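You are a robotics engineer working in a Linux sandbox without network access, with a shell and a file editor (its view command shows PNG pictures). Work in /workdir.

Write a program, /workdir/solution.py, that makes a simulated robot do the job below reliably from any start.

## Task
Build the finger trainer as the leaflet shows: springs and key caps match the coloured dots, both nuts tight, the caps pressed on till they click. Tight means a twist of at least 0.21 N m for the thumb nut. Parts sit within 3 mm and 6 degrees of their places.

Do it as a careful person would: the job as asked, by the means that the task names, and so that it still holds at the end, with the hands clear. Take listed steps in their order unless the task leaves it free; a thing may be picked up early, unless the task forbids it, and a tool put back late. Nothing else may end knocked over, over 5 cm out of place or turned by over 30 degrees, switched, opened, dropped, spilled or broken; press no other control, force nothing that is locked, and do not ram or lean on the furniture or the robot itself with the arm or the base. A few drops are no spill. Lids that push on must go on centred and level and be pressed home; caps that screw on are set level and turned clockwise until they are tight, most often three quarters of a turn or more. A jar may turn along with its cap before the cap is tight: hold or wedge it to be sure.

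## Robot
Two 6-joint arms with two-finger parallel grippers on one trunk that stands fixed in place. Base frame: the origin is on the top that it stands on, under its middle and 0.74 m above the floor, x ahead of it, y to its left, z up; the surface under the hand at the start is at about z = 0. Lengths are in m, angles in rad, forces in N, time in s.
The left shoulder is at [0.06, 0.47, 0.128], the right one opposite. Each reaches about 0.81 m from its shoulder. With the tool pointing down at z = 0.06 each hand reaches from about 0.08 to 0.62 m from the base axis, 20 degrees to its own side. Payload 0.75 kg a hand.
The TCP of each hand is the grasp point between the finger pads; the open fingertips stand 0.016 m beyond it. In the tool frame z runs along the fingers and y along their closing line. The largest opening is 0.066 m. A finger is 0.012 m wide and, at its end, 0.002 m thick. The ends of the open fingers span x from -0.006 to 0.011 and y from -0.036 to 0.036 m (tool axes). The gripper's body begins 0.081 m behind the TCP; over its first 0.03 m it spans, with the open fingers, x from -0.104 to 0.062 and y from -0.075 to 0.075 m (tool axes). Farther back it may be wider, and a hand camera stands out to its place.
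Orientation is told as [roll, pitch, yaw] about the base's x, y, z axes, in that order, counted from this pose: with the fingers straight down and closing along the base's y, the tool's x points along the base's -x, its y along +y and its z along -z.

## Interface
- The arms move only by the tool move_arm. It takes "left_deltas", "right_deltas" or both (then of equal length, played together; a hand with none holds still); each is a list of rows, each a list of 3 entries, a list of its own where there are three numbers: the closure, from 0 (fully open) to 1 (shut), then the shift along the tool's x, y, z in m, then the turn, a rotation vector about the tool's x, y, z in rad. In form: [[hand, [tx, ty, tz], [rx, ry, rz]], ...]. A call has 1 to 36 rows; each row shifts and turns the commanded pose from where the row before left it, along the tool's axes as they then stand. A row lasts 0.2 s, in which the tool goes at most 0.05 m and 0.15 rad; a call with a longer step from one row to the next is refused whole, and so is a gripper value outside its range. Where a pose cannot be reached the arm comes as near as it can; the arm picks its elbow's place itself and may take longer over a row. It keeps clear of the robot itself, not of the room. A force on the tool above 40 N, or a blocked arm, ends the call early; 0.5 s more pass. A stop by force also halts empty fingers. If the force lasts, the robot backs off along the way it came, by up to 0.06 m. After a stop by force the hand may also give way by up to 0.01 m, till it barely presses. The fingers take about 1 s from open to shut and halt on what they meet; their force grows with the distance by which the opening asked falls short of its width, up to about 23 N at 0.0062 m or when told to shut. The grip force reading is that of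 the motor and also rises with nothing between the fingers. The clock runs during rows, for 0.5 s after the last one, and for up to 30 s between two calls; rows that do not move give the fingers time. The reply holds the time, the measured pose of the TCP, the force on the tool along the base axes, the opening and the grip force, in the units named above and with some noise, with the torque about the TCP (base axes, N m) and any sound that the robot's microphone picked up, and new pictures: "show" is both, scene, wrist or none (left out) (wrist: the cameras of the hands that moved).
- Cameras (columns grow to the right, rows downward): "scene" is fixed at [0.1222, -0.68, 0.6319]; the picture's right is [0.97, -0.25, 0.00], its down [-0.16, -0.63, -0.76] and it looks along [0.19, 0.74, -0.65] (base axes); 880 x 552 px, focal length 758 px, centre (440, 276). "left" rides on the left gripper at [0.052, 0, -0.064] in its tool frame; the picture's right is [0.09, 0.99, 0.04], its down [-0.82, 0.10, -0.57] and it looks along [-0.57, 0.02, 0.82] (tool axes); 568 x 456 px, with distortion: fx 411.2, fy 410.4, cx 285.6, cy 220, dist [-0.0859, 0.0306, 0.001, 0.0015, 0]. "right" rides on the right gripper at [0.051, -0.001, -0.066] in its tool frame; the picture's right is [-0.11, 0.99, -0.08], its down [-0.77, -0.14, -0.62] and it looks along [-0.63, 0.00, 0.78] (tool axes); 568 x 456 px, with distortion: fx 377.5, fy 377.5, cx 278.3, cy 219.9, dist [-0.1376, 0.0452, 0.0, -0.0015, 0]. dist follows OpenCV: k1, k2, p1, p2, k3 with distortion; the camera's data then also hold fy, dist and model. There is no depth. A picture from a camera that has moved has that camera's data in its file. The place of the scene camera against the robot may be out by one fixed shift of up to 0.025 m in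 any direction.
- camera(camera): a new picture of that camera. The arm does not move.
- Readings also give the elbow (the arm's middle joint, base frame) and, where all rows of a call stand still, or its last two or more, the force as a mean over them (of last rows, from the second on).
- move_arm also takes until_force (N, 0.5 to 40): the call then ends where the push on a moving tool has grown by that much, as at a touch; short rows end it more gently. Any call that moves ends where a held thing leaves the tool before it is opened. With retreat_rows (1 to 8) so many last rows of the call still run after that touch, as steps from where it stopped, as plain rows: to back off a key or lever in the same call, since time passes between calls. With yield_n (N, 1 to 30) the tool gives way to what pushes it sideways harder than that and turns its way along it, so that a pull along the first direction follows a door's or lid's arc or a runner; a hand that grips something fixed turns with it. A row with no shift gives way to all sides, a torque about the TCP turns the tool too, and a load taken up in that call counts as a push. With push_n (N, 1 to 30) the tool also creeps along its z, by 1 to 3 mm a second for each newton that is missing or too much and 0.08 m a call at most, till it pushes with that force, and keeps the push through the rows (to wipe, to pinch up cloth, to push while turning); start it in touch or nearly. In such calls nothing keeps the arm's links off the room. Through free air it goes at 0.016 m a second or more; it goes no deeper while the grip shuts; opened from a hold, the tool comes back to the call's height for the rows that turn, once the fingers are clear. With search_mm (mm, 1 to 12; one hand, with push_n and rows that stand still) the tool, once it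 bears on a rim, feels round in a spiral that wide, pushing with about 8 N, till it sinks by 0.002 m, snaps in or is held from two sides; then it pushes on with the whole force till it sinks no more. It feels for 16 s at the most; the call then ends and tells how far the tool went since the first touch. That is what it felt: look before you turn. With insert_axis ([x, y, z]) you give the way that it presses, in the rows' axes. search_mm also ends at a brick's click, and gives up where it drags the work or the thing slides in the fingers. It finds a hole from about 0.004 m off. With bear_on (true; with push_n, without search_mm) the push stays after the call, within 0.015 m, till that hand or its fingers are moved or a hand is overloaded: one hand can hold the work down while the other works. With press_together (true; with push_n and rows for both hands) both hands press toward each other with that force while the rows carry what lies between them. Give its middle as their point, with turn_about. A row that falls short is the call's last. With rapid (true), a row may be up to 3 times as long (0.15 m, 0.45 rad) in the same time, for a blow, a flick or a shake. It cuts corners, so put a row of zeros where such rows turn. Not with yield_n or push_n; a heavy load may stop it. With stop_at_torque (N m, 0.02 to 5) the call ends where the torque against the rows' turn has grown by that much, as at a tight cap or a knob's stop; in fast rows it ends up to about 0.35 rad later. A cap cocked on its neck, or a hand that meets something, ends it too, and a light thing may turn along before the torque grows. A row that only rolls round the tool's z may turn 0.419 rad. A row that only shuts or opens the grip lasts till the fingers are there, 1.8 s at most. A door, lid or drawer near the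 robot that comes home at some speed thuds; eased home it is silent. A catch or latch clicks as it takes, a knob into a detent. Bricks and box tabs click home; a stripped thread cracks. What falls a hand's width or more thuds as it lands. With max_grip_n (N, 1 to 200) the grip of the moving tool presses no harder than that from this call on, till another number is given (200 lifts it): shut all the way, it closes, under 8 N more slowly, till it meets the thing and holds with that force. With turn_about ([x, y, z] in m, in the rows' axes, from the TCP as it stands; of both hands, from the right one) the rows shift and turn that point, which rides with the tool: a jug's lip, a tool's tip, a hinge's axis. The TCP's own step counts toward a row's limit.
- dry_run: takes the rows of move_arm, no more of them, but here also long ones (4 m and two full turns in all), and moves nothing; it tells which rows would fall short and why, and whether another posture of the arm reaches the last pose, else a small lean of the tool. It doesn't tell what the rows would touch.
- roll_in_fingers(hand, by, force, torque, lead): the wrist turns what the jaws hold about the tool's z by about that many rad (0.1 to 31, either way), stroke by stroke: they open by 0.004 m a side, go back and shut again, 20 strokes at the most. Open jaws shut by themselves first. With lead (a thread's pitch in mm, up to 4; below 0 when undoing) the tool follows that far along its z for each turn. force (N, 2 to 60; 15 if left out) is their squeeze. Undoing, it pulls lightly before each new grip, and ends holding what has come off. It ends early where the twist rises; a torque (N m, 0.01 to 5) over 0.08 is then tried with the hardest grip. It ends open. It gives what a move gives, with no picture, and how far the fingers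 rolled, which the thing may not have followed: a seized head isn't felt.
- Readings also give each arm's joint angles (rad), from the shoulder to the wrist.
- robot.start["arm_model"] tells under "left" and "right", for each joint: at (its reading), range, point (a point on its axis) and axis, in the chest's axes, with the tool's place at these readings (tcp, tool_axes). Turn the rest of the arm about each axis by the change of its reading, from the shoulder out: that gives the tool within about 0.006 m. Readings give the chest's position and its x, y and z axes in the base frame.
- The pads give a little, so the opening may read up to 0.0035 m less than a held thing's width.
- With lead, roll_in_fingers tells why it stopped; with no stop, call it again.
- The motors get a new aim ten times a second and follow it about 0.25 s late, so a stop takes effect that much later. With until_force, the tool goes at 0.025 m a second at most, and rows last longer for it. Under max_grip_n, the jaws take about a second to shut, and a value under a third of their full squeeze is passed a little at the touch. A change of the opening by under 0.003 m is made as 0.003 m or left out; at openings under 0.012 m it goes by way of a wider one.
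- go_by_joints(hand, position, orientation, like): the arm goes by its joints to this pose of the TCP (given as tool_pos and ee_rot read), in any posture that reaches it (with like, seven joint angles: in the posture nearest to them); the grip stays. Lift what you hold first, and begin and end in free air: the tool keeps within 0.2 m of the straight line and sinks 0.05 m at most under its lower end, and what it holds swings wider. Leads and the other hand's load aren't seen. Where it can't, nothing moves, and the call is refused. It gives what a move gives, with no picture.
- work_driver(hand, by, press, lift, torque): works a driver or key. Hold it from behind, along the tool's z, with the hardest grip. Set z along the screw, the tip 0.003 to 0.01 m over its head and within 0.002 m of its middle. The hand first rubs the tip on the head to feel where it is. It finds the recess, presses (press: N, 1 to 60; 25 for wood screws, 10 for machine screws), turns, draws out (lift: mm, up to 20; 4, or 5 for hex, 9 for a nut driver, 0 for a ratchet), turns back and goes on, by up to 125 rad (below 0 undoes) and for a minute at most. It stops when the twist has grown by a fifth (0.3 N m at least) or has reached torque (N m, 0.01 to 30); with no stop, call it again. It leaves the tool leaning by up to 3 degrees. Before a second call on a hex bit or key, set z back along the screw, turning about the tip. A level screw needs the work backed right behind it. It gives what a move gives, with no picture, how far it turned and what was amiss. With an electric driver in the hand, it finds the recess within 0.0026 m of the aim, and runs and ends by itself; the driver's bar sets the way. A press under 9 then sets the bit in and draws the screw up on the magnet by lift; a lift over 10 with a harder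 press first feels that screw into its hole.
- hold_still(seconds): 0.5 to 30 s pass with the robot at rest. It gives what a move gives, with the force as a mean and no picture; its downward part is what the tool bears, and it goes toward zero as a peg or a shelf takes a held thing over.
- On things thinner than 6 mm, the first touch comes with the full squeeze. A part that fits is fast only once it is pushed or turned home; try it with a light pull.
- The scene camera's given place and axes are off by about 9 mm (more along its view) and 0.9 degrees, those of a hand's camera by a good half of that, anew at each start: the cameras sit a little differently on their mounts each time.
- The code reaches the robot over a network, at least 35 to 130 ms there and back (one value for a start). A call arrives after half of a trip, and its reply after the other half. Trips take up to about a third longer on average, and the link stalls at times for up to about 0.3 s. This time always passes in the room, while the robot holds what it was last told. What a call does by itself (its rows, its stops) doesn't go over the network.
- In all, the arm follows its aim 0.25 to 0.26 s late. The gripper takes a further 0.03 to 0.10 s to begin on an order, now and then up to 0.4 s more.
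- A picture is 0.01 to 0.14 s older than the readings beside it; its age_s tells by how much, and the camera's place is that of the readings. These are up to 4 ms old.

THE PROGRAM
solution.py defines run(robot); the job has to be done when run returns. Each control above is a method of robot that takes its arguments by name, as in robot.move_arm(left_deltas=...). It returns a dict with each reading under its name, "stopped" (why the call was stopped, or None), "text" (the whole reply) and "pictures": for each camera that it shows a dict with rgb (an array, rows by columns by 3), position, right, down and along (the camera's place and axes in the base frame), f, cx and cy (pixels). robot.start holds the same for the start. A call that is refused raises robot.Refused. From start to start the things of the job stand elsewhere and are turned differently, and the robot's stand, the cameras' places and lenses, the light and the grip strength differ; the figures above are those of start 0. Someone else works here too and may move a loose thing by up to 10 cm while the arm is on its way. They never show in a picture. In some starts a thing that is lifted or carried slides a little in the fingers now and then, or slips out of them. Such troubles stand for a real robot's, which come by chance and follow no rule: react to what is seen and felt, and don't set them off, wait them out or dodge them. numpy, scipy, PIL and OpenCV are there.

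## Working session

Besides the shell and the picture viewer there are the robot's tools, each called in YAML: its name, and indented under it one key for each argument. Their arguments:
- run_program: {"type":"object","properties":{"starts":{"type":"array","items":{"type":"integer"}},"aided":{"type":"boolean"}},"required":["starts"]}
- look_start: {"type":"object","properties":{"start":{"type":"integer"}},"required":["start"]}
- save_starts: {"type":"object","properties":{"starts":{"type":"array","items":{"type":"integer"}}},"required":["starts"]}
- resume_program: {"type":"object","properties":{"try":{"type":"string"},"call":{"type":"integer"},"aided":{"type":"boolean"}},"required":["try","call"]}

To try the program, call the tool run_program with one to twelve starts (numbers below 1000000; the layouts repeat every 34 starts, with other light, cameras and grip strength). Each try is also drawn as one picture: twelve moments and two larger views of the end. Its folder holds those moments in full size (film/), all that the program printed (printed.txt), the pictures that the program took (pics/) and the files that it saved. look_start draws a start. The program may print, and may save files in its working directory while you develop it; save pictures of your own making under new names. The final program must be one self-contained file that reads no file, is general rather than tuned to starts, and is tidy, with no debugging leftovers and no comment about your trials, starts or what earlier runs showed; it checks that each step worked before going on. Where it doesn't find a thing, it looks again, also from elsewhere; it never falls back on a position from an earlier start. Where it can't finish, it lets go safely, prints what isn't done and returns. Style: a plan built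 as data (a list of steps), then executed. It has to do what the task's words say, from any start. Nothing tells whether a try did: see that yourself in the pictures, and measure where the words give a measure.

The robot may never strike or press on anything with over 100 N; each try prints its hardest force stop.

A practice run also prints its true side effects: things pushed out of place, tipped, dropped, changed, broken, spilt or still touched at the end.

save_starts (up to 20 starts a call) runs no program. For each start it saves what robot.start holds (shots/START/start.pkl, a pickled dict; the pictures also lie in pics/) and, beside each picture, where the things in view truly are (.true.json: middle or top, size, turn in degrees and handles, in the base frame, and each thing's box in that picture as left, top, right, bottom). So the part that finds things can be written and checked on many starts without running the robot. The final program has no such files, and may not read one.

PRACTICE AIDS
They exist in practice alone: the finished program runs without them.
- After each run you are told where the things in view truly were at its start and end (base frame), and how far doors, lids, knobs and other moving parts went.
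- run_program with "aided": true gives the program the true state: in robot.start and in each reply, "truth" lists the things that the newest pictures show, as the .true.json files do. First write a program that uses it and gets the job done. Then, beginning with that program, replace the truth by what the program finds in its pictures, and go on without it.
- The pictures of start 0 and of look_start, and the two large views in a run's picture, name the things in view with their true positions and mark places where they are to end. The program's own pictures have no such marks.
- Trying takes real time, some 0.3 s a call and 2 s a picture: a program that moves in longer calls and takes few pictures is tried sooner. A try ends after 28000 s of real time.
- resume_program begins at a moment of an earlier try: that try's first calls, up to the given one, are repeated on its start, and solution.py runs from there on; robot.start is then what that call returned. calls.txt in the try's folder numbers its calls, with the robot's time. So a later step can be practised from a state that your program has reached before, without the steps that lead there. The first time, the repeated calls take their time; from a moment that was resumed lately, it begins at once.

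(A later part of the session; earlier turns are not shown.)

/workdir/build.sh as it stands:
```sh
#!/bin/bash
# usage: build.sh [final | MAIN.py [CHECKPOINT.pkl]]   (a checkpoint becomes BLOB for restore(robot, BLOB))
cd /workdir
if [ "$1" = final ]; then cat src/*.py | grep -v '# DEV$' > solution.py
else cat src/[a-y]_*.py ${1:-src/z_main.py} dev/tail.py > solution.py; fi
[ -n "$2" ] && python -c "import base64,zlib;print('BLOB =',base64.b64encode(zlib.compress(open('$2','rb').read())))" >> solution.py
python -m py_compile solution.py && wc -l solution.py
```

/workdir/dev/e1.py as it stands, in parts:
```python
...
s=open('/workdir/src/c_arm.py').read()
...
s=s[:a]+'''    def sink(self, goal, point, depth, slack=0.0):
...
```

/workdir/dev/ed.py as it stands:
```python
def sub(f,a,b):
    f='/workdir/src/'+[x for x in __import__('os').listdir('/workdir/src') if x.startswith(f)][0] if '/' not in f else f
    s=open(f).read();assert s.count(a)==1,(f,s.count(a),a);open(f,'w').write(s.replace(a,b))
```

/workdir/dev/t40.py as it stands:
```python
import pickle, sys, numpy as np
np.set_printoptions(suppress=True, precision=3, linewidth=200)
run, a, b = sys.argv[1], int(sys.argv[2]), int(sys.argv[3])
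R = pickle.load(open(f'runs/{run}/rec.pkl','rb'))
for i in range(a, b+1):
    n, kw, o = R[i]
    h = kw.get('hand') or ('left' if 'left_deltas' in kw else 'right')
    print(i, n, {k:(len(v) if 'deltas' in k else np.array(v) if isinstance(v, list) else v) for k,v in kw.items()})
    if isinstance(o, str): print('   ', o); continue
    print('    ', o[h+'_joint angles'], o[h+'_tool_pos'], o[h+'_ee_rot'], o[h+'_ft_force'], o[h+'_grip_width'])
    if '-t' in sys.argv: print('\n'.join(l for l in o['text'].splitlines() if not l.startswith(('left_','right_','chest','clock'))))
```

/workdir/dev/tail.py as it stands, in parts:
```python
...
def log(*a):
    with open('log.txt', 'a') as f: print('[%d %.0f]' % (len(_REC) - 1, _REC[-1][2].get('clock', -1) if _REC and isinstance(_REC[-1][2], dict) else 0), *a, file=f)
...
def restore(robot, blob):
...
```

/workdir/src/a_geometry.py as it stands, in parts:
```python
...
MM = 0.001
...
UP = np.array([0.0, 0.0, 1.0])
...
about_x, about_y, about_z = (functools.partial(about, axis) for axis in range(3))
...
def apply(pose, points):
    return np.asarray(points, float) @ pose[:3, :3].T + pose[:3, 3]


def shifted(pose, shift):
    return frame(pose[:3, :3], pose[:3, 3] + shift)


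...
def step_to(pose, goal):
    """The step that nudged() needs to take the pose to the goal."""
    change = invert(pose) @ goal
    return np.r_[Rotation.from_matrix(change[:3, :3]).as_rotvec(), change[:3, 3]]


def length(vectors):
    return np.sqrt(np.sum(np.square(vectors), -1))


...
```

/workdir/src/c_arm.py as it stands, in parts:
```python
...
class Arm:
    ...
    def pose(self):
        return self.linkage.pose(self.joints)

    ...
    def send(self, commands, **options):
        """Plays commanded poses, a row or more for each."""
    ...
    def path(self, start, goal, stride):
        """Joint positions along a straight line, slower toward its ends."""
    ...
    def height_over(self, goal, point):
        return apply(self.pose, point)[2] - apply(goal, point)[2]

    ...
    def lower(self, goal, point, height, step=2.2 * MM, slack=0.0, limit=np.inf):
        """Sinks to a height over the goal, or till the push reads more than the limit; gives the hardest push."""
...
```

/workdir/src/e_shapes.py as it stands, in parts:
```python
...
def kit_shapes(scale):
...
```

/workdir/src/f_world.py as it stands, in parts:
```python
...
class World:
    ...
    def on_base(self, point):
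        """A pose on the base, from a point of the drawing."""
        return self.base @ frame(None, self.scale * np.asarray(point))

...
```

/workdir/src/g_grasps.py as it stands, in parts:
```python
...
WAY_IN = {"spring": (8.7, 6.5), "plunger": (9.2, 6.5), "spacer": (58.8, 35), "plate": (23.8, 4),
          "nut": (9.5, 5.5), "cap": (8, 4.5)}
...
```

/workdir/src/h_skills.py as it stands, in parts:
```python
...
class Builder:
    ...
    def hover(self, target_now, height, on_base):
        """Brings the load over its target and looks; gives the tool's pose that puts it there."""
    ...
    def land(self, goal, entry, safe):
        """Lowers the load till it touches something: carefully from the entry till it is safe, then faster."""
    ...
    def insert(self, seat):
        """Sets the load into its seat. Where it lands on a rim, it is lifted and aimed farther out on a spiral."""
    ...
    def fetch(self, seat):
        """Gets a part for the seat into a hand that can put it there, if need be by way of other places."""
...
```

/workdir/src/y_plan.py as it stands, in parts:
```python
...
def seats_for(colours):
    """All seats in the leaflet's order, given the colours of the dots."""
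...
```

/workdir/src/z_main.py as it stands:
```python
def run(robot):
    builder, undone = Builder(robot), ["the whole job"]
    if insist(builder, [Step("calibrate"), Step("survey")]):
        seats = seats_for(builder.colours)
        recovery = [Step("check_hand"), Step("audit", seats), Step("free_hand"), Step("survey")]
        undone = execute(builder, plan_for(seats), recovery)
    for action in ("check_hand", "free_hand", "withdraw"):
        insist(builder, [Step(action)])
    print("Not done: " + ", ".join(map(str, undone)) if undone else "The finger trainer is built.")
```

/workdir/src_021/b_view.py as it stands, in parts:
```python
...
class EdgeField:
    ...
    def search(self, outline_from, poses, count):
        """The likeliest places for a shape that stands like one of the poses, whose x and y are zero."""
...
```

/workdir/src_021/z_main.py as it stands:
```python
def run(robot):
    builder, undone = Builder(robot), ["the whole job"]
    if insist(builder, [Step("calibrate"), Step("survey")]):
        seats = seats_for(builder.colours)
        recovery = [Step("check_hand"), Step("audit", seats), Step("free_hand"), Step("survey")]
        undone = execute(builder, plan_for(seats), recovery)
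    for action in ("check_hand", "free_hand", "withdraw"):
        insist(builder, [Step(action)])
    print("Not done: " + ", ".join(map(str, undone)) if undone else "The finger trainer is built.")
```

View /workdir/runs/024_start56/film.png

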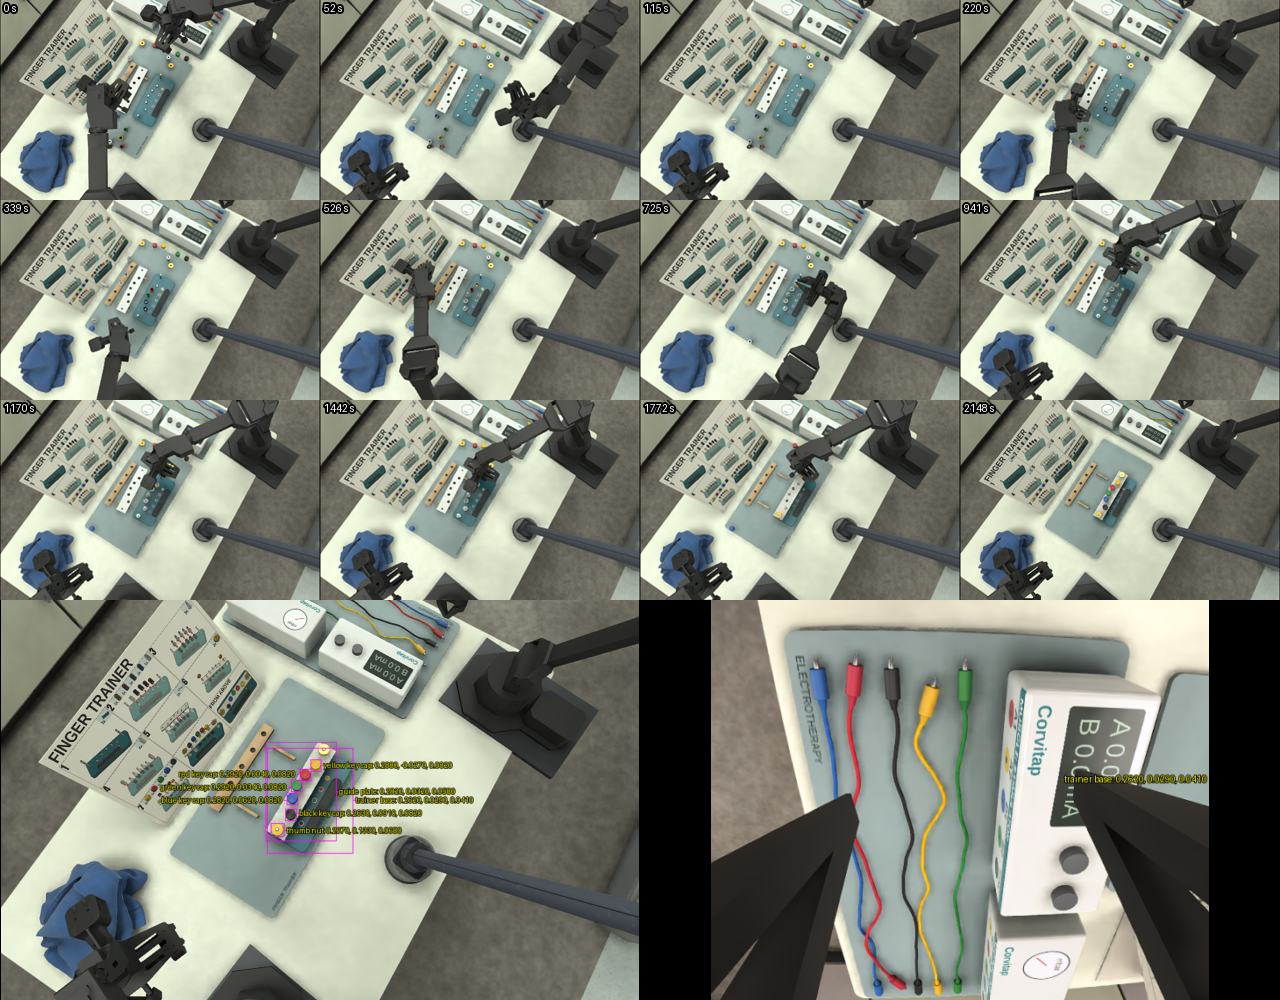

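```bash
cd /workdir && dev/lg 024_start56 470 1040 | grep -e MOVE -e landed -e 'in hand' -e TROUBLE -e ' base ' -e gripped | cut -c1-125 | head -110
```

```text
[477 817] gripped 0.0148 0.017 32.8 [-0.65 -4.59 -4.43 -0.91 0.22 0.98]
[479 824] in hand [-0.9 -0.7 -0 0.21 0.01 0.11] 0.85 0.78 57 0.0148 
[479 824] base [-0.38 -0.74 0.26 -0.11 -0.03 -0.07] 0.91 95
[497 839] landed [0.47 0.3 38.75] 9.7
[498 842] in hand [-0.21 6.38 -0 0.1 0.02 0.06] 0.85 0.8 57 0.0148 
[498 842] base [-0.45 -1.29 -0.29 0.49 0.01 -0.06] 0.91 96
[516 856] landed [-0.59 -0.38 38.62] 10.7
[517 858] in hand [-0.46 5.87 0 0.1 0.02 0.08] 0.84 0.76 57 0.0148 
[517 858] base [-0.39 -0.7 0.01 -0.42 -0.03 0.07] 0.91 98
[535 873] landed [0.47 0.4 38.82] 13.2
[536 875] in hand [0.92 16.27 0 -0.15 0.05 0.06] 0.85 0.81 58 0.0148 
[536 875] base [-0.14 -0.92 0.62 -0 0.05 -0.02] 0.91 97
[546 884] landed [2.72 0.51 55.52] 14.6
[547 886] in hand [2.81 22.18 0 -0.26 0.09 0.07] 0.86 0.82 58 0.0148 
[547 886] base [-0.28 -0.96 -0.54 -0.08 -0.09 0.02] 0.92 98
[567 902] landed [-0.27 0.1 38.64] 13.3
[568 905] in hand [0.4 29.09 0 -0.41 0.03 0.09] 0.85 0.8 58 0.0148 
[568 905] base [-0.27 -0.98 -0.62 -0.14 -0.24 -0.03] 0.9 97
[578 913] landed [1.79 1.65 55.6 ] 13.6
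[579 915] in hand [2.5 34.85 -0.01 -0.52 0.09 0.09] 0.86 0.83 58 0.0148 
[579 915] base [-0.28 -0.71 -0.13 0.23 0.2 -0.09] 0.91 93
[602 934] landed [-0.24 -0.81 52.09] 5.1
[603 936] in hand [0.92 32.61 0 -0.45 0.04 0.09] 0.86 0.8 58 0.0148 
[603 936] base [-0.22 -0.91 0.41 -0.29 0.03 0.01] 0.9 98
[630 958] landed [0.33 0.48 46.64] 5.8
[631 961] in hand [1.36 41.33 -0 -0.63 0.05 0.05] 0.86 0.79 60 0.0148 
[631 961] base [-0.15 -0.83 1.98 0.1 0.39 -0.09] 0.91 93
[652 978] landed [2.35 1.09 55.52] 9.3
[653 980] in hand [1.2 41.6 0 -0.64 0.05 0.05] 0.85 0.81 60 0.0148 
[653 980] base [-0.33 -1.05 -0.53 0.06 -0.19 -0.12] 0.9 93
[680 1002] landed [-1.18 -0.74 49.74] 5.2
[680 1002] TROUBLE mount spacer the spacer does not go into its place
[685 1015] base again [-0 -0 -8.52 0.28 -0.98 0.01] 0.6674729603942302
[687 1029] in hand [-1.76 39.04 -0 -0.63 -0.02 0.11] 0.87 0.75 60 0.0148 
[728 1098] base again [-0 -0.01 0.33 0.01 -0.1 0.01] 0.6365065352199151
[728 1098] MOVE spacer plain right [255 -130 21.5] tilt 0 pitch 0 cost 0.3 
[739 1123] gripped 0.0148 0.017 32.5 [1.05 -9.29 -4.98 0.32 -0.76 1.09]
[741 1128] in hand [3.76 8.84 -0 -0.27 0.11 0.27] 0.82 0.74 53 0.0148 
[741 1128] base [-0.08 -0.54 0.24 -0.14 0.13 -0.05] 0.86 66
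[761 1144] landed [0.36 0.17 38.64] 8.4
[762 1146] in hand [2.61 7.71 -0 -0.23 0.06 0.26] 0.82 0.74 53 0.0148 
[762 1146] base [-0.12 -0.68 0.12 0.09 -0.19 0.06] 0.86 66
[781 1162] landed [-0.34 -0.8 38.83] 9.1
[782 1164] in hand [1.05 5.1 -0 -0.18 0.04 0.28] 0.82 0.76 53 0.0148 
[782 1164] base [-0.05 -0.85 -0.22 0.02 0.13 -0.1 ] 0.87 66
[801 1180] landed [0.64 0.6 38.61] 8.1
[802 1182] in hand [0.89 7.8 0 -0.25 0.03 0.28] 0.82 0.73 54 0.0148 
[802 1182] base [-0.32 -0.9 0.71 -0.24 0.2 -0.1 ] 0.88 66
[822 1198] landed [1.02 -0.94 38.62] 13.8
[823 1200] in hand [3.59 8.5 -0 -0.23 0.07 0.26] 0.81 0.74 53 0.0148 
[823 1200] base [-0.1 -0.63 -0.37 0.18 -0.19 0.04] 0.88 66
[833 1209] landed [-1.71 0.26 55.59] 7.6
[834 1211] in hand [3.43 8.21 -0 -0.25 0.07 0.29] 0.81 0.7 53 0.0148 
[834 1211] base [-0.15 -0.5 0.05 -0.11 -0.08 0.08] 0.88 66
[843 1219] landed [1.56 1.47 55.55] 11.7
[844 1221] in hand [2.93 12.71 -0 -0.34 0.07 0.3 ] 0.81 0.75 53 0.0148 
[844 1221] base [-0.44 -0.78 0.22 0.04 0.08 -0.03] 0.87 66
[868 1241] landed [-0.43 -1.05 48.72] 5.2
[869 1243] in hand [-1.01 5.4 -0 -0.17 -0.02 0.31] 0.82 0.76 54 0.0148 
[869 1243] base [-0.27 -0.84 -1.72 0.12 0.12 0.07] 0.87 66
[878 1251] landed [-1.1 1.83 55.84] 12.0
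[879 1253] in hand [0.07 5.4 0 -0.18 0 0.33] 0.81 0.75 54 0.0148 
[879 1253] base [0.04 -0.57 0.99 -0.03 -0.38 0.05] 0.87 65
[899 1269] landed [1.24 -0.4 38.42] 12.9
[900 1272] in hand [1.1 4.6 0 -0.14 0.02 0.34] 0.78 0.65 53 0.0148 
[900 1272] base [-0.38 -0.68 0.33 -0.02 0.19 0.03] 0.88 66
[921 1288] landed [-0.7 -1.24 38.66] 9.5
[921 1288] TROUBLE mount spacer the spacer does not go into its place
[926 1301] base again [-0 0 -14.13 0.66 -1.34 -0.01] 0.6714879861599488
[928 1316] in hand [-0.61 4.6 0 -0.09 0.01 0.26] 0.85 0.81 54 0.0148 
[970 1386] base again [-0 -0 0.36 -0.15 -0.02 0.03] 0.6969345315091845
[970 1386] MOVE spacer plain right [254.82 -129.96 21.51] tilt 0 pitch 0 cost 0.3 
[981 1411] gripped 0.0152 0.017 33.5 [4.13 -4.35 -0.99 0.66 -0.8 1.42]
[983 1416] in hand [3.3 4.21 -0 0.02 0.08 0.25] 0.79 0.7 53 0.0152 
[983 1416] base [-0.4 -0.64 0.1 0.05 -0.16 -0.04] 0.87 66
[1018 1444] landed [0.54 0.65 0.1 ] 14.4
[1026 1462] base again [-0 -0 -0.9 -0.09 0.27 0.01] 0.6666762990833063
[1026 1462] MOVE plate plain left [374.78 56.39 18.99] tilt 0 pitch 0 cost 0.7 
[1035 1479] gripped 0.0445 0.0453 33.1 [-2.03 -2.88 -0.13 0.08 -0.79 1.42]
[1037 1484] in hand [2.54 5.73 0.14 -0.44 0.17 0.43] 0.89 0.85 167 0.0445 
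[1037 1484] base [0.01 0.04 2.37 -0 0.27 -0.01] 0.66 11
```

```bash
cd /workdir && cat > dev/t41.py <<'E'
import glob, re, sys, collections
res = collections.defaultdict(list)
for f in sorted(sum([glob.glob(f'/workdir/runs/{r}_start*/log.txt') for r in sys.argv[1:]], [])):
    kind, hs = None, []
    for l in open(f):
        if ' STEP ' in l:
            if kind and hs: res[kind].append((f.split('/')[3], hs))
            m = re.search(r'STEP mount (?:\w+ )?(\w+)$', l.strip()); kind = m and m.group(1); hs = []
        if ' MOVE ' in l: hs = []
        if ' landed ' in l and kind: hs.append(round(float(re.findall(r'-?\d+\.?\d*', l.split('landed')[1])[2])))
for k, v in res.items():
    print(k, len(v), sorted(collections.Counter(len(h) for _, h in v).items()))
    print('    ', [(r[1:].replace('_start', ':'), h) for r, h in v if len(h) > 2])
E
python dev/t41.py 021 022 024; grep -n 'stud\|spacer' src/e_shapes.py src/d_base.py; dev/lg 024_start56 994 1008 -s
```

```text
spring 181 [(1, 177), (2, 2), (4, 1), (8, 1)]
     [('21:11', [9, 9, 9, 9, 9, 9, 9, 9]), ('22:5', [9, 9, 9, 8])]
plunger 173 [(1, 170), (2, 2), (3, 1)]
     [('24:57', [8, 8, 1])]
spacer 70 [(1, 40), (2, 18), (3, 6), (7, 1), (8, 2), (10, 3)]
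     [('21:10', [43, 43, 0]), ('21:2', [43, 42, 0]), ('22:10', [43, 43, 43, 52, 56, 43, 53, 0]), ('22:20', [40, 58, 51]), ('22:21', [39, 39, 39, 56, 39, 56, 39, 0]), ('22:3', [62, 41, 0]), ('22:7', [43, 43, 62, 62, 43, 62, 0]), ('24:49', [44, 44, 0]), ('24:56', [39, 39, 39, 56, 39, 56, 52, 47, 56, 50]), ('24:56', [39, 39, 39, 39, 56, 56, 49, 56, 38, 39]), ('24:57', [39, 39, 0]), ('24:60', [43, 43, 43, 43, 43, 43, 43, 62, 62, 52])]
plate 33 [(1, 25), (2, 4), (3, 4)]
     [('22:6', [6, 6, 0]), ('24:46', [6, 6, 0]), ('24:49', [6, 6, 0]), ('24:51', [7, 7, 1])]
nut 66 [(1, 57), (2, 7), (3, 1), (10, 1)]
     [('24:51', [10, 10, 9, 9, 10, 9, 11, 11, 10, 11]), ('24:57', [9, 9, -2])]
cap 153 [(1, 141), (2, 7), (4, 1), (6, 1), (8, 3)]
     [('21:1', [8, 8, 8, 8, 8, 1]), ('21:1', [16, 16, 16, 16, 16, 16, 16, 16]), ('21:13', [8, 8, 8, 8, 8, 8, 8, 8]), ('21:19', [9, 8, 8, 9, 8, 9, 9, 1]), ('22:0', [7, 7, 7, 7])]
src/e_shapes.py:87:        "spacer": Turned([(0, 9), (35, 9)], (4.3, 4.3), scale),
src/e_shapes.py:90:        "stud": Turned([(0, 4), (58.8, 4)], (0, 0), scale),
src/d_base.py:23:    stud_tops = [circle(stud + STUD_HEIGHT * UP, 3.05 * MM) for stud in STUDS]
src/d_base.py:26:                             + [far_side(np.concatenate(rim + stud_tops), eye / scale)])
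[994 1425] sink [0.38 -0.03 54.26] [2 -4 4] 4.0
[995 1426] sink [0.02 -0.37 51.87] [5 -4 1] 3.2
[996 1427] sink [-0.31 0 50.27] [5 -4 -1] 4.2
[997 1427] sink [0.24 -0.13 48.57] [5 -4 -1] 4.3
[998 1428] sink [-0.48 -0.1 47.17] [5 -4 -2] 4.2
[999 1429] sink [-0.07 0.39 45.46] [5 -4 -2] 4.1
[1000 1430] sink [-0.74 -0.58 43.56] [4 -5 -5] 4.5
[1001 1430] sink [-0.51 -0.82 41.56] [5 -1 0] 2.7
[1002 1431] sink [0.64 -0.85 39.96] [6 -3 2] 3.8
[1003 1432] sink [0.25 -0.5 38.56] [6 -4 2] 3.1
[1004 1433] sink [0.03 -0.52 37.46] [6 -4 2] 3.8
[1005 1434] sink [0.37 -0.31 35.86] [6 -4 2] 3.3
[1006 1434] sink [0.07 0.34 33.55] [6 -3 2] 3.9
[1007 1435] sink [-0.4 0.03 31.45] [6 -3 -5] 4.3
[1008 1436] sink [0.07 0.08 28.25] [6 -7 -5] 4.6
```

```bash
cd /workdir && grep -l search_mm runs/*/solution.py | head; ls runs | sed 's/_.*//' | uniq -c | tr '\n' ' '; ls runs/024_start56/ck*.pkl | sed 's/.*ck//; s/.pkl//' | sort -n | tr '\n' ' '; dev/lg 024_start56 486 497 -s; dev/lg 024_start56 590 602 -s
```

```text
      1 003       3 004       1 005       6 006       1 007       2 009      12 010       3 011       1 012       2 013       6 014       1 015       1 016       1 017       1 018       1 019       1 020      12 021      12 022       1 023      12 024 26 51 81 113 143 174 205 236 269 306 345 356 357 360 386 423 468 680 681 685 703 728 921 922 926 945 970 1022 1026 1063 1114 1193 1196 1223 1302 1306 1351 1382 1413 1448 1479 1483 1484 1485 [486 830] sink [0.44 1.48 58.37] [-1 3 -1] 4.5
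[487 831] sink [-0.48 0.06 55.97] [-2 3 -5] 2.7
[488 832] sink [-0.17 0.14 54.36] [-2 3 -5] 3.6
[489 833] sink [-0.48 0.2 51.66] [-1 1 -2] 3.4
[490 833] sink [0.23 -0.2 49.86] [-1 1 -2] 3.0
[491 834] sink [0.22 -0.03 49.07] [2 -0 0] 3.5
[492 835] sink [0.36 -0.06 47.57] [2 -0 0] 4.3
[493 836] sink [0.31 -0.26 45.86] [-0 0 1] 4.1
[494 837] sink [-0.51 0.07 43.56] [0 1 3] 4.3
[495 838] sink [0.03 -0.19 41.55] [-0 0 1] 4.0
[496 838] sink [0.17 -0.22 39.55] [0 0 3] 3.9
[497 839] sink [0.5 -0.25 38.75] [0 -2 3] 9.7
[497 839] landed [0.47 0.3 38.75] 9.7
[590 925] sink [-0.15 0.06 56.64] [5 -9 -2] 1.6
[591 925] sink [-0.21 -0.28 55.86] [7 -11 -2] 2.1
[592 926] sink [-0 0.12 55.47] [8 -9 -4] 0.2
[593 927] sink [-0 0.12 55.47] [8 -9 -4] 0.9
[594 928] sink [0.59 0.18 54.98] [11 -13 -3] 3.0
[595 928] sink [0.75 0.13 54.48] [12 -13 -3] 2.7
[596 929] sink [0.59 0.11 54.31] [15 -11 -6] 1.6
[597 930] sink [0.59 0.12 54.21] [15 -11 -4] 2.8
[598 931] sink [0.84 0.58 54.3 ] [14 -13 -4] 1.8
[599 932] sink [0.63 0.2 52.59] [13 -17 -8] 4.1
[600 932] sink [0.62 0.21 52.49] [14 -17 -6] 1.3
[601 933] sink [0.62 0.21 52.49] [14 -17 -6] 2.9
[602 934] sink [0.6 0.19 52.09] [14 -16 -4] 5.1
[602 934] landed [-0.24 -0.81 52.09] 5.1
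```

```bash
cd /workdir && dev/lg 024_start51 690 830 | grep -e MOVE -e landed -e 'in hand' -e TROUBLE -e ' base ' -e gripped -e hover -e slid | cut -c1-125 | head -50;  dev/lg 024_start51 830 1090 | grep -e MOVE -e landed -e 'in hand' -e TROUBLE -e gripped -e hover -e slid -e found -e inspected -e placed| cut -c1-135 | head -50
```

```text
[692 1070] landed [1 2.87 9.7 ] 10.7
[693 1073] in hand [4.07 104.44 -0.03 0.25 0.18 -0.88] 0.69 0.56 80 0.0276 
[693 1073] base [0.07 0.41 1.38 2.4 -0.69 -0.19] 0.73 24
[717 1093] landed [2.16 2.66 9.18] 5.5
[718 1095] in hand [2.65 102.35 -0 0.35 0.17 -0.94] 0.68 0.53 80 0.0276 
[718 1095] base [0.14 0.09 0.15 1.87 -0.38 -0.11] 0.63 20
[742 1115] landed [2.66 -0.07 9.4 ] 8.0
[743 1117] slid? [9.1 153.59 -0.54 -1.13 0.19 0.02] 0.59 0.76
[743 1117] in hand [0 -0 0 0 0 0] 0.8 0.72 80 0.0276 SLID
[744 1120] in hand [3.66 0.17 -0 0.03 0.07 -0.03] 0.79 0.69 81 0.0276 
[744 1120] base [0.1 0.23 0.91 2.07 -0.43 -0.26] 0.73 25
[753 1128] landed [-0.25 1.44 9.88] 7.9
[754 1130] in hand [6.39 53.26 -0.01 0 0.05 -0.09] 0.78 0.68 83 0.0273 
[754 1130] base [0.22 0.22 1.75 2.39 -0.32 -0.24] 0.7 21
[778 1150] landed [2.82 4.29 9.01] 8.2
[779 1153] slid? [10.65 191.93 -3.48 -4.68 0.1 2.03] 0.29 0.7
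[779 1153] in hand [0 0 -0 -0 0 0] 0.77 0.64 80 0.0263 SLID
[780 1156] in hand [2.47 -4.54 -0 0 0.03 0.03] 0.76 0.66 80 0.0263 
[780 1156] base [0.01 0.08 -0.5 -0.48 0.2 0.07] 0.02 13
[791 1166] landed [0.84 0.22 10.65] 10.6
[792 1168] in hand [3.62 6.79 -0 -0.01 0.04 0.06] 0.73 0.61 79 0.026 
[792 1168] base [0.05 0.04 1.86 -0.49 -0.27 0.05] 0.03 13
[803 1177] landed [-0.1 2.95 10.68] 8.5
[804 1180] in hand [2.75 11.54 -0 0.11 0.03 0.04] 0.75 0.67 79 0.026 
[804 1180] base [0 0.02 -0.13 -0.13 0.05 0.02] 0.02 10
[814 1188] landed [2.55 0.91 10.49] 11.3
[815 1191] in hand [3 14.13 -0 0.02 0.04 0.07] 0.73 0.61 79 0.026 
[815 1191] base [0.02 0.07 0.2 -0.55 0.07 0.07] 0.04 5
[825 1199] landed [-0.33 0.06 10.63] 9.4
[825 1199] TROUBLE mount yellow nut the nut does not go into its place
[830 1212] base again [-0.03 -0.02 1.12 -0.03 0.54 -0.08] 0.5160735773647135
[832 1228] slid? [0.28 16.13 -0 0.27 -0.02 0.08] 0.6 0.6
[832 1228] in hand [0.28 16.13 -0 0.27 -0.02 0.08] 0.64 0.55 79 0.026 
[846 1245] placed [-12.17 4.87 0 0.1 2.88 0.93] 0.82 0.7 104
[871 1302] MOVE nut yellow left [375 0 13.57] tilt 0 pitch 0 cost 0.4 
[872 1313] hover [0.11 -0.11 -0 0.1 -2.9 -0.01] 0.66 0.53 93
[881 1322] gripped 0.026 0.0275 33.4 [-4.77 5.2 6.17 -0.19 -0.39 1.06]
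[883 1328] slid? [-4.16 28.78 0.01 -1.64 0.16 1.92] 0.6 0.61
[883 1328] in hand [-1.55 6.29 -0.02 -0.96 0.33 1.14] 0.68 0.51 71 0.026 
[898 1342] landed [-0.4 -0.9 -0.5] 12.5
[902 1348] placed [4.3 14.22 0 0.36 -0.45 -0.74] 0.79 0.74 103
[980 1484] MOVE nut yellow right [401.84 -251.79 15.41] tilt 0 pitch 10 cost 0.2 
[981 1492] hover [-0.06 0.11 -0 -1.19 1.22 -0.02] 0.79 0.72 91
[988 1499] gripped 0.0273 0.0275 32.4 [-0.33 6.08 4.3 -1.1 -0.01 0.44]
[989 1501] TROUBLE mount yellow nut stopped in row 4 (right hand): the held thing left the tool; the commanded pose is now the measured
[990 1502] TROUBLE check_hand the nut slipped out of the fingers
[1021 1569] found nut yellow [398.47 -253.49 15.29] 0 0.68
[1021 1569] MOVE nut yellow right [398.47 -253.49 15.29] tilt 0 pitch 10 cost 0.2 
[1023 1587] hover [0.15 0 -0 -0.83 0.47 -0.03] 0.83 0.78 91
[1031 1595] gripped 0.027 0.0275 33.0 [7.39 -2.65 5.34 0.11 -0.31 0.46]
[1032 1597] TROUBLE mount yellow nut stopped in row 5 (right hand): the held thing left the tool; the commanded pose is now the measure
[1033 1598] TROUBLE check_hand the nut slipped out of the fingers
[1064 1664] found nut yellow [397.91 -255.74 15.42] 0 0.76
[1064 1664] MOVE nut yellow right [397.91 -255.74 15.42] tilt 0 pitch -10 cost 0.3 
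[1066 1683] hover [0.01 0.53 -0 -1.44 -0.18 -0.07] 0.81 0.72 99
[1073 1690] gripped 0.0278 0.0275 32.6 [-0.86 -4.31 0.2 -0.78 -0.24 0.79]
[1075 1697] in hand [-0.49 15.73 -0 -0.02 0.16 -0.28] 0.8 0.68 74 0.0278 
[1089 1708] landed [-0.42 0.06 -0.56] 10.2
```

```bash
cd /workdir && python dev/t40.py 024_start51 987 990 -t; python dev/t40.py 024_start51 1030 1032 -t; cat dev/raw.py; python dev/raw.py 024_start51:981 024_start51:1023 024_start51:1066 024_start51:1075 024_start51:693 024_start51:780; cat runs/02[124]_start*/log.txt | grep '  base ' | sed 's/  */ /g; s/\[ /[/g' | awk '$NF>=10 && $NF<=40' | sed 's/.*base//' | sort -k8 -n | awk '{printf "%s |", $0} END {print ""}' | cut -c1-100 ; cat runs/02[124]_start*/log.txt | grep '  base ' | awk '{n=$NF; s=$(NF-1); b=(n<10?0:n<16?10:n<25?16:n<=40?25:41); c[b" "(s<0.35?"low":s<0.55?"mid":"high")]++} END {for (k in c) print k, c[k]}' | sort -n
```

```text
987 move_arm {'right_deltas': 1}
     [0.599, 0.44, 0.0, 1.653, -0.058, 1.265, -0.408] [0.396, -0.254, 0.0298] [0.04, 0.218, 1.033] [1.8, 1.0, 3.9] 0.04
right joints allow a turn about the tool's z of: [3.316, -2.618]
988 move_arm {'right_deltas': 1}
     [0.599, 0.44, 0.0, 1.655, -0.058, 1.26, -0.408] [0.3963, -0.2537, 0.0293] [0.04, 0.215, 1.033] [-1.2, -1.3, 4.2] 0.0273
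right joints allow a turn about the tool's z of: [3.316, -2.618]
989 move_arm {'right_deltas': 4}
     [0.597, 0.408, 0.0, 1.639, -0.056, 1.311, -0.415] [0.3949, -0.2554, 0.0473] [0.042, 0.218, 1.037] [-1.5, -1.9, -1.3] 0.0
right joints allow a turn about the tool's z of: [3.491, -2.618]
stopped in row 4 (right hand): the held thing left the tool; the commanded pose is now the measured one
990 move_arm {'right_deltas': 1}
     [0.597, 0.408, 0.0, 1.639, -0.056, 1.311, -0.415] [0.3949, -0.2554, 0.0473] [0.042, 0.218, 1.037] [0.0, -1.7, -0.5] 0.0
right joints allow a turn about the tool's z of: [3.491, -2.618]
1030 move_arm {'right_deltas': 1}
     [0.634, 0.386, 0.0, 1.742, -0.136, 1.169, -0.857] [0.3914, -0.2574, 0.0295] [0.043, 0.19, 1.557] [1.8, 1.9, 3.3] 0.0398
right joints allow a turn about the tool's z of: [3.84, -2.094]
1031 move_arm {'right_deltas': 1}
     [0.634, 0.386, 0.0, 1.744, -0.134, 1.162, -0.855] [0.3916, -0.2572, 0.0285] [0.042, 0.187, 1.553] [2.7, 2.7, 5.4] 0.027
right joints allow a turn about the tool's z of: [3.84, -2.094]
1032 move_arm {'right_deltas': 5}
     [0.63, 0.351, 0.0, 1.726, -0.136, 1.218, -0.866] [0.3918, -0.2597, 0.0481] [0.042, 0.191, 1.555] [0.7, 0.1, 1.1] 0.0
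right joints allow a turn about the tool's z of: [3.84, -2.094]
stopped in row 5 (right hand): the held thing left the tool; the commanded pose is now the measured one
import pickle,sys,numpy as np,cv2
# raw.py run:call ...  whole wrist pictures
ims=[]
for a in sys.argv[1:]:
    r,n=a.split(':');o=next(x[2] for x in pickle.load(open(f'/workdir/runs/{r}/rec.pkl','rb'))[int(n):] if x[2]['pictures'])
    im=cv2.resize(cv2.imdecode(list(o['pictures'].values())[0]['rgb'],1),(500,400),interpolation=cv2.INTER_AREA);cv2.putText(im,a,(3,14),0,.5,(255,0,0));ims.append(im)
c=min(3,len(ims))
while len(ims)%c: ims.append(ims[0]*0)
cv2.imwrite('/workdir/view/a.png',np.vstack([np.hstack(ims[i:i+c]) for i in range(0,len(ims),c)])[...,::-1])
 [0. -0. -0.01 0. -0. 0. ] 0.0 12 | [0.06 0.21 -5.07 0.38 -0.93 -0.1 ] 0.27 12 | [-0.04 -0.31 5.99 -
0 high 13
0 low 17
0 mid 8
10 high 33
10 low 6
10 mid 19
16 high 29
25 high 50
25 mid 1
41 high 690
41 mid 1
```

View /workdir/view/a.png

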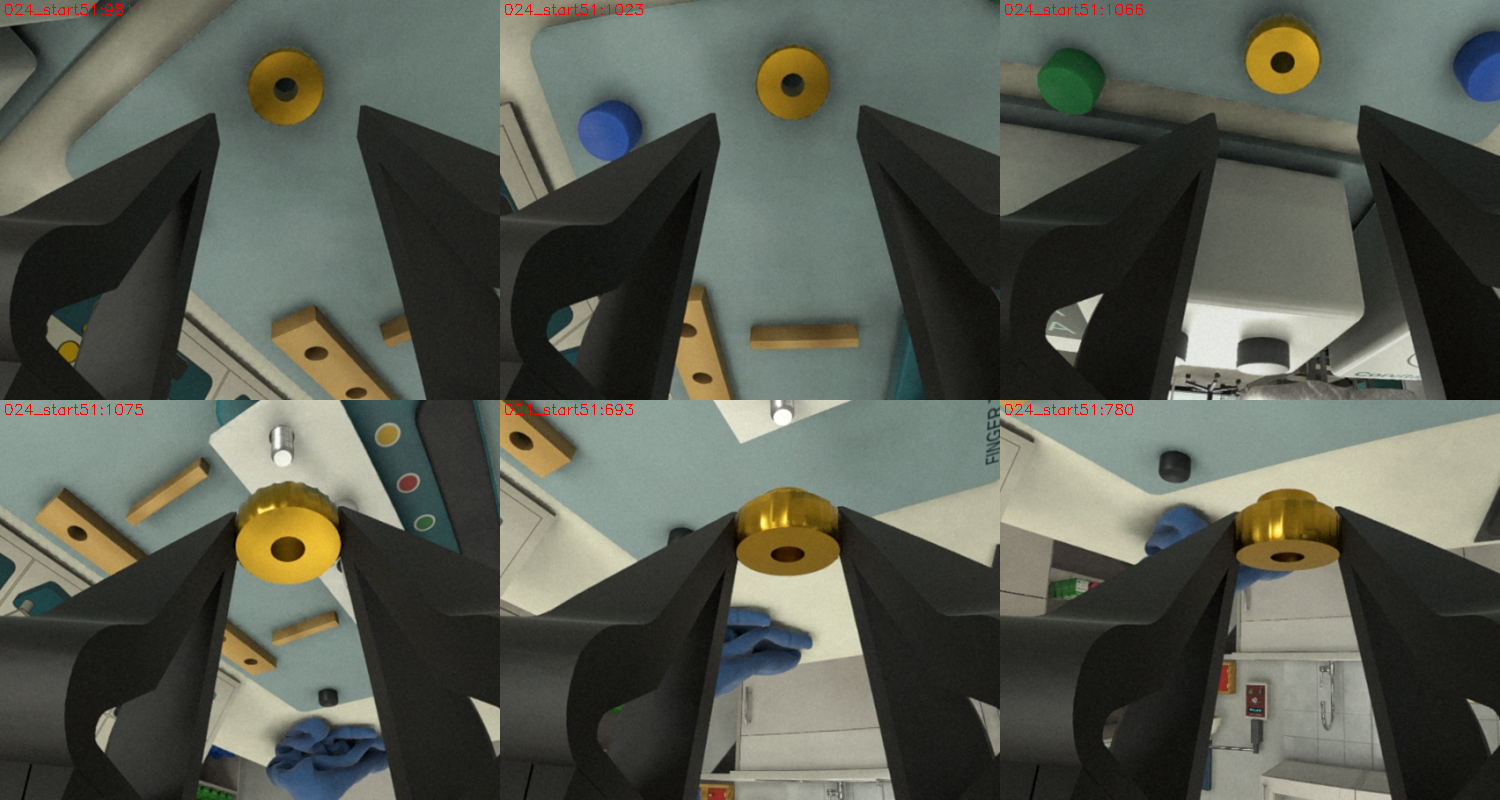

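```bash
cd /workdir && cat > dev/t42.py <<'E'
import glob, re, sys, collections, numpy as np
res = collections.defaultdict(list)
for f in sorted(sum([glob.glob(f'/workdir/runs/{r}_start*/log.txt') for r in sys.argv[1:]], [])):
    cur = None
    for l in open(f):
        if ' STEP ' in l: cur = None
        if ' MOVE ' in l:
            cur = None
            if 'RELAY' not in l:
                cur = dict(pts=None, n=0, slip=0, slid=0); res[l.split()[3], int(re.search(r'pitch (-?\d+)', l).group(1))].append(cur)
        if cur is None: continue
        if '  base ' in l and cur['pts'] is None: cur['pts'] = int(l.split()[-1])
        cur['n'] += ' landed ' in l; cur['slip'] += 'left the tool' in l and 'STOPPED' in l; cur['slid'] |= 'SLID' in l
for k in sorted(res):
    v = res[k]; p = [c['pts'] for c in v if c['pts'] is not None] or [0]
    print(k, len(v), 'pts', min(p), int(np.median(p)), 'landings %.1f' % np.mean([c['n'] for c in v]), 'slip', sum(c['slip'] for c in v), 'slid', sum(c['slid'] for c in v))
E
python dev/t42.py 021 022 024 | awk '$3>=2'; dev/lg 024_start51 660 692 | cut -c1-130
```

```text
('cap', -40) 5 pts 62 77 landings 1.8 slip 0 slid 0
('cap', -30) 5 pts 25 39 landings 1.0 slip 0 slid 0
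('cap', -20) 23 pts 20 79 landings 1.1 slip 0 slid 0
('cap', -10) 54 pts 40 86 landings 1.3 slip 0 slid 1
('cap', 0) 62 pts 47 105 landings 1.0 slip 0 slid 3
('cap', 10) 3 pts 143 156 landings 1.0 slip 0 slid 0
('cap', 55) 2 pts 91 130 landings 1.0 slip 0 slid 0
('nut', -30) 7 pts 16 49 landings 1.0 slip 0 slid 0
('nut', -20) 12 pts 18 148 landings 1.8 slip 0 slid 1
('nut', -10) 18 pts 25 120 landings 1.1 slip 0 slid 0
('nut', 0) 17 pts 52 112 landings 1.1 slip 0 slid 0
('nut', 10) 14 pts 67 134 landings 1.1 slip 2 slid 1
('plate', -10) 3 pts 5 9 landings 1.0 slip 0 slid 0
('plate', 0) 27 pts 2 10 landings 1.4 slip 0 slid 3
('plate', 10) 3 pts 2 5 landings 1.3 slip 0 slid 1
('plunger', -80) 6 pts 0 0 landings 1.0 slip 0 slid 0
('plunger', -70) 2 pts 11 11 landings 2.0 slip 0 slid 0
('plunger', -65) 4 pts 7 9 landings 0.5 slip 0 slid 0
('plunger', -60) 5 pts 0 12 landings 1.4 slip 0 slid 1
('plunger', -40) 4 pts 0 12 landings 1.0 slip 0 slid 0
('plunger', -30) 7 pts 13 23 landings 0.9 slip 0 slid 0
('plunger', -20) 34 pts 10 51 landings 0.9 slip 0 slid 5
('plunger', -10) 58 pts 12 62 landings 1.0 slip 0 slid 3
('plunger', 0) 52 pts 36 64 landings 1.0 slip 0 slid 1
('plunger', 55) 4 pts 12 19 landings 0.8 slip 0 slid 0
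('plunger', 60) 2 pts 25 28 landings 1.0 slip 0 slid 0
('spacer', -40) 5 pts 41 58 landings 1.6 slip 0 slid 0
('spacer', -30) 7 pts 77 95 landings 2.4 slip 0 slid 0
('spacer', -20) 10 pts 0 22 landings 1.6 slip 1 slid 1
('spacer', -10) 8 pts 24 86 landings 2.2 slip 0 slid 0
('spacer', 0) 26 pts 15 72 landings 2.5 slip 0 slid 1
('spacer', 10) 14 pts 22 50 landings 1.5 slip 0 slid 2
('spacer', 55) 2 pts 16 29 landings 1.5 slip 0 slid 0
('spring', -60) 2 pts 12 12 landings 4.5 slip 0 slid 0
('spring', -55) 2 pts 12 12 landings 2.5 slip 0 slid 1
('spring', -50) 2 pts 32 96 landings 1.0 slip 0 slid 1
('spring', -20) 23 pts 40 64 landings 1.0 slip 0 slid 1
('spring', -10) 52 pts 38 80 landings 1.0 slip 0 slid 1
('spring', 0) 83 pts 46 87 landings 1.0 slip 0 slid 2
('spring', 10) 19 pts 42 94 landings 0.9 slip 0 slid 0
('spring', 55) 4 pts 45 50 landings 1.0 slip 0 slid 1
[667 1048] landed [0.45 0.41 10.23] 6.9
[668 1050] in hand [0.34 9.77 -0 0.1 0.14 -0.36] 0.79 0.69 78 0.0278 
[668 1050] base [-0.09 0.08 0.62 1.62 -0.31 -0.21] 0.63 33
[692 1070] landed [1 2.87 9.7 ] 10.7
```

```bash
cd /workdir && cp -r src src_024 && python - <<'E'
import sys; sys.path.insert(0,'dev')
from ed import sub
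sub('h','''        if fit.points > 40 and fit.support > 0.55:
''','''        if fit.points > 15 and fit.support > 0.55:
''')
sub('c','''    def roll(self, angle,''','''    def feel_round(self):
        """Rubs what the hand holds over the ledge that it bears on, till it sinks."""
        down = -UP @ self.pose[:3, :3]
        self.send([self.command] * 2, search_mm=2, push_n=6, insert_axis=down.tolist())
        log('  felt', self.reply['text'].splitlines()[-3:])  # DEV
        self.command, self.command_known = self.read_pose, False

    def roll(self, angle,''')
sub('h','''            height = arm.height_over(tool, load.foot)
            log('  landed', (apply(arm.pose, load.foot) - apply(tool, load.foot)) * 1e3, arm.push)  # DEV
''','''            log('  landed', (apply(arm.pose, load.foot) - apply(tool, load.foot)) * 1e3, arm.push)  # DEV
            if safe < arm.height_over(tool, load.foot) < entry - 10 * MM:
                arm.feel_round()
                log('  after', (apply(arm.pose, load.foot) - apply(tool, load.foot)) * 1e3, arm.push)  # DEV
                arm.lower(tool, load.foot, 4 * MM, 4 * MM, 0.8 * MM, 11)
                arm.lower(tool, load.foot, -4 * MM, 1.8 * MM, 0.8 * MM, 8)
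                log('  then', (apply(arm.pose, load.foot) - apply(tool, load.foot)) * 1e3, arm.push)  # DEV
            height = arm.height_over(tool, load.foot)
''')
E
cat > dev/m4.py <<'E'
def run(robot):
    b = restore(robot, BLOB); w = b.world; w.shapes = kit_shapes(w.scale)
    for p in w.parts + [w.mat] + w.holders: p.shape = w.shapes[p.kind]
    seats = [next((o for o in w.mounted if o.kind == s.kind and length((o.point - s.point)[:2]) < 1e-3), s) for s in seats_for(b.colours)]
    seat = next(s for s in seats if s not in w.mounted)
    b.fetch(seat); load = b.load; arm = load.arm
    entry, safe = np.array(WAY_IN[seat.kind]) * w.scale * MM
    for i, (mm, n) in enumerate([(2, 6), (2, 6), (3, 6), (3, 6), (2, 3), (2, 3), (4, 8), (1.5, 8)]):
        tool = b.hover(lambda: w.on_base(seat.point), entry + 0.035, on_base=True)
        b.land(shifted(tool, about_z(2.4 * i)[0] * 0.6 * MM), entry, safe)
        log('  landed', (apply(arm.pose, load.foot) - apply(tool, load.foot)) * 1e3, arm.push)
        if arm.height_over(tool, load.foot) > safe:
            try: arm.send([arm.command] * 2, search_mm=mm, push_n=n, insert_axis=(-UP @ arm.pose[:3, :3]).tolist())
            except Trouble as t: log('trouble', t)
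            log('  felt', mm, n, [l for l in arm.reply['text'].splitlines() if not l.startswith(('left', 'right_', 'chest', 'clock', 'right joints'))], arm.reply[arm.name + '_ft_force'])
            arm.command, arm.command_known = arm.read_pose, False
            log('  after', (apply(arm.pose, load.foot) - apply(tool, load.foot)) * 1e3, (step_to(tool, arm.pose)[:3] * 1e3).round(), arm.push)
E
./build.sh dev/m4.py runs/024_start56/ck468.pkl
```

```text
1915 solution.py
```

resume_program:
  try: "024_start56"
  call: 468

```text
start 56: the program ran to its end; ended at 1036 s after 221 calls; force stops 0; side effects: ft spacer1 is still touched; picture: runs/025_start56/film.png
truly, at the start (base frame, m): trainer base middle [0.265, 0.032, 0.041], turned -80.0 degrees; black spring middle [0.29, 0.321, 0.01], turned 102.0 degrees; plunger middle [0.417, 0.272, 0.025], turned -22.0 degrees; blue spring middle [0.348, 0.195, 0.019], turned -127.0 degrees; plunger middle [0.493, 0.119, 0.01], turned 167.0 degrees; green spring middle [0.279, 0.217, 0.019], turned -113.0 degrees; plunger middle [0.436, 0.067, 0.028], turned 45.0 degrees; red spring middle [0.245, 0.285, 0.019], turned 175.0 degrees; plunger middle [0.441, 0.02, 0.028], turned 136.0 degrees; yellow spring middle [0.272, 0.258, 0.019], turned -55.0 degrees; plunger middle [0.481, -0.053, 0.025], turned -81.0 degrees; guide plate middle [0.374, 0.056, 0.019], turned -78.0 degrees; spacer middle [0.298, 0.298, 0.022], turned 31.0 degrees; spacer middle [0.333, -0.165, 0.022], turned 12.0 degrees; black key cap middle [0.268, -0.227, 0.002], turned 103.0 degrees; green key cap middle [0.315, -0.219, 0.002], turned 60.0 degrees
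truly, at the end (base frame, m): trainer base middle [0.266, 0.032, 0.041], turned -80.0 degrees; black spring middle [0.266, 0.093, 0.036], turned -98.0 degrees; plunger middle [0.294, -0.023, 0.062], turned -55.0 degrees; blue spring middle [0.285, 0.066, 0.036], turned -117.0 degrees; plunger middle [0.297, 0.007, 0.062], turned 180.0 degrees; green spring middle [0.296, 0.038, 0.036], turned -113.0 degrees; plunger middle [0.266, 0.093, 0.062], turned 46.0 degrees; red spring middle [0.297, 0.007, 0.036], turned -14.0 degrees; plunger middle [0.285, 0.066, 0.062], turned 126.0 degrees; yellow spring middle [0.294, -0.024, 0.036], turned 146.0 degrees; plunger middle [0.296, 0.039, 0.062], turned -12.0 degrees; guide plate middle [0.374, 0.056, 0.019], turned -78.0 degrees; spacer middle [0.268, 0.137, 0.039], turned -135.0 degrees; spacer middle [0.304, -0.064, 0.039], turned 167.0 degrees; black key cap middle [0.268, -0.227, 0.002], turned 103.0 degrees; blue key cap middle [0.404, 0.308, 0.012], turned -110.0 degrees
```

```bash
cd /workdir && dev/lg 025_start56 8 230 | cut -c1-330
```

```text
[10 818] gripped 0.0148 0.017 33.0 [-3.22 -0.83 0.48 0.05 -0.13 1.51]
[12 825] in hand [-0.64 -3.29 0 -0.14 -0.01 0.12] 0.85 0.79 58 0.0148 
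[12 825] base [0.03 -0.87 0.43 0.09 -0.19 -0.21] 0.9 85
[45 852] landed [0.72 -0.07 -0.13] 10.6
[46 854] in hand [0.16 -8.02 -0 -0.06 0.01 0.16] 0.85 0.77 58 0.0148 
[46 854] base [-0.07 -1.06 1.19 -0 0.24 -0.09] 0.91 95
[65 869] landed [-0.41 -0.82 38.81] 10.9
[66 874] STOPPED stopped in row 2 (right hand): it sank and bears again, or is held from two sides; the commanded pose is now the measured one
[66 874] trouble stopped in row 2 (right hand): it sank and bears again, or is held from two sides; the commanded pose is now the measured one
[66 874] felt 2 6 ['the right tool went since the first touch: [0.0003, 0.0001, -0.0387]', 'stopped in row 2 (right hand): it sank and bears again, or is held from two sides; the commanded pose is now the measured one'] [2.7, 4.9, 0.9]
[66 874] after [0.28 -0.26 -0.03] [7 -3 0] 0.9
[69 879] in hand [3.65 1.54 0 -0.32 0.1 0.18] 0.86 0.82 57 0.0148 
[69 879] base [-0.09 -1.1 1.49 0.07 0.05 0 ] 0.92 96
[79 887] landed [0.6 0.91 55.22] 8.2
[80 891] STOPPED stopped in row 2 (right hand): it sank and bears again, or is held from two sides; the commanded pose is now the measured one
[80 891] trouble stopped in row 2 (right hand): it sank and bears again, or is held from two sides; the commanded pose is now the measured one
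[80 891] felt 3 6 ['the right tool went since the first touch: [-0.0001, -0.0002, -0.0165]', 'stopped in row 2 (right hand): it sank and bears again, or is held from two sides; the commanded pose is now the measured one'] [3.9, 4.4, 4.1]
[80 891] after [0.65 0.89 38.51] [-1 1 1] 4.1
[83 895] in hand [3.44 8.43 0 -0.43 0.1 0.15] 0.86 0.82 58 0.0148 
[83 895] base [-0.37 -1.13 2 0 0.31 -0.21] 0.91 89
[103 911] landed [1.08 -0.49 38.41] 9.3
[104 915] STOPPED stopped in row 2 (right hand): it sank and bears again, or is held from two sides; the commanded pose is now the measured one
[104 915] trouble stopped in row 2 (right hand): it sank and bears again, or is held from two sides; the commanded pose is now the measured one
[104 915] felt 3 6 ['the right tool went since the first touch: [-0.0004, 0.0005, -0.0388]', 'stopped in row 2 (right hand): it sank and bears again, or is held from two sides; the commanded pose is now the measured one'] [2.8, 4.3, 2.0]
[104 915] after [0.89 0.32 -0.12] [12 -7 3] 2.0
[107 919] in hand [9.22 22.36 -0.01 -0.65 0.25 0.09] 0.85 0.82 58 0.0148 
[107 919] base [-0.22 -1.05 4.12 -0.27 0.54 -0.13] 0.9 94
[126 935] landed [-0.37 0.43 38.27] 8.7
[127 944] STOPPED stopped in row 2 (right hand): it sank and bears again, or is held from two sides; the commanded pose is now the measured one
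[127 944] trouble stopped in row 2 (right hand): it sank and bears again, or is held from two sides; the commanded pose is now the measured one
[127 944] felt 2 3 ['the right tool went since the first touch: [0.0007, -0.0004, -0.0388]', 'stopped in row 2 (right hand): it sank and bears again, or is held from two sides; the commanded pose is now the measured one'] [2.6, 4.8, 1.3]
[127 944] after [0.64 -0.23 -0.29] [7 -6 -3] 1.3
[130 948] in hand [6.4 23.44 0 -0.66 0.16 0.15] 0.84 0.76 57 0.0148 
[130 948] base [-0.07 -0.88 0.6 0.3 -0.15 -0.06] 0.91 95
[164 975] landed [0.99 0 -0.39] 10.1
[165 978] in hand [3.52 18.06 0 -0.57 0.1 0.19] 0.84 0.76 58 0.0148 
[165 978] base [-0.47 -1.28 1.3 -0.09 0.02 -0.31] 0.9 82
[199 1005] landed [0.17 -0.1 -0.14] 10.1
[200 1007] in hand [2.52 12.98 0 -0.44 0.07 0.18] 0.85 0.8 58 0.0148 
[200 1007] base [-0.22 -1.08 0.23 0.04 0.27 -0.12] 0.91 93
[220 1023] landed [-0.23 0.61 38.42] 11.4
[221 1036] STOPPED stopped in row 2 (right hand): it sank and bears again, or is held from two sides; the commanded pose is now the measured one
[221 1036] trouble stopped in row 2 (right hand): it sank and bears again, or is held from two sides; the commanded pose is now the measured one
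[221 1036] felt 1.5 8 ['the right tool went since the first touch: [0.0001, -0.0002, -0.0388]', 'stopped in row 2 (right hand): it sank and bears again, or is held from two sides; the commanded pose is now the measured one'] [3.6, 3.0, 2.2]
[221 1036] after [0.25 0.91 -0.39] [14 -11 5] 2.2
[221 1036] cpu 3.692932978
```

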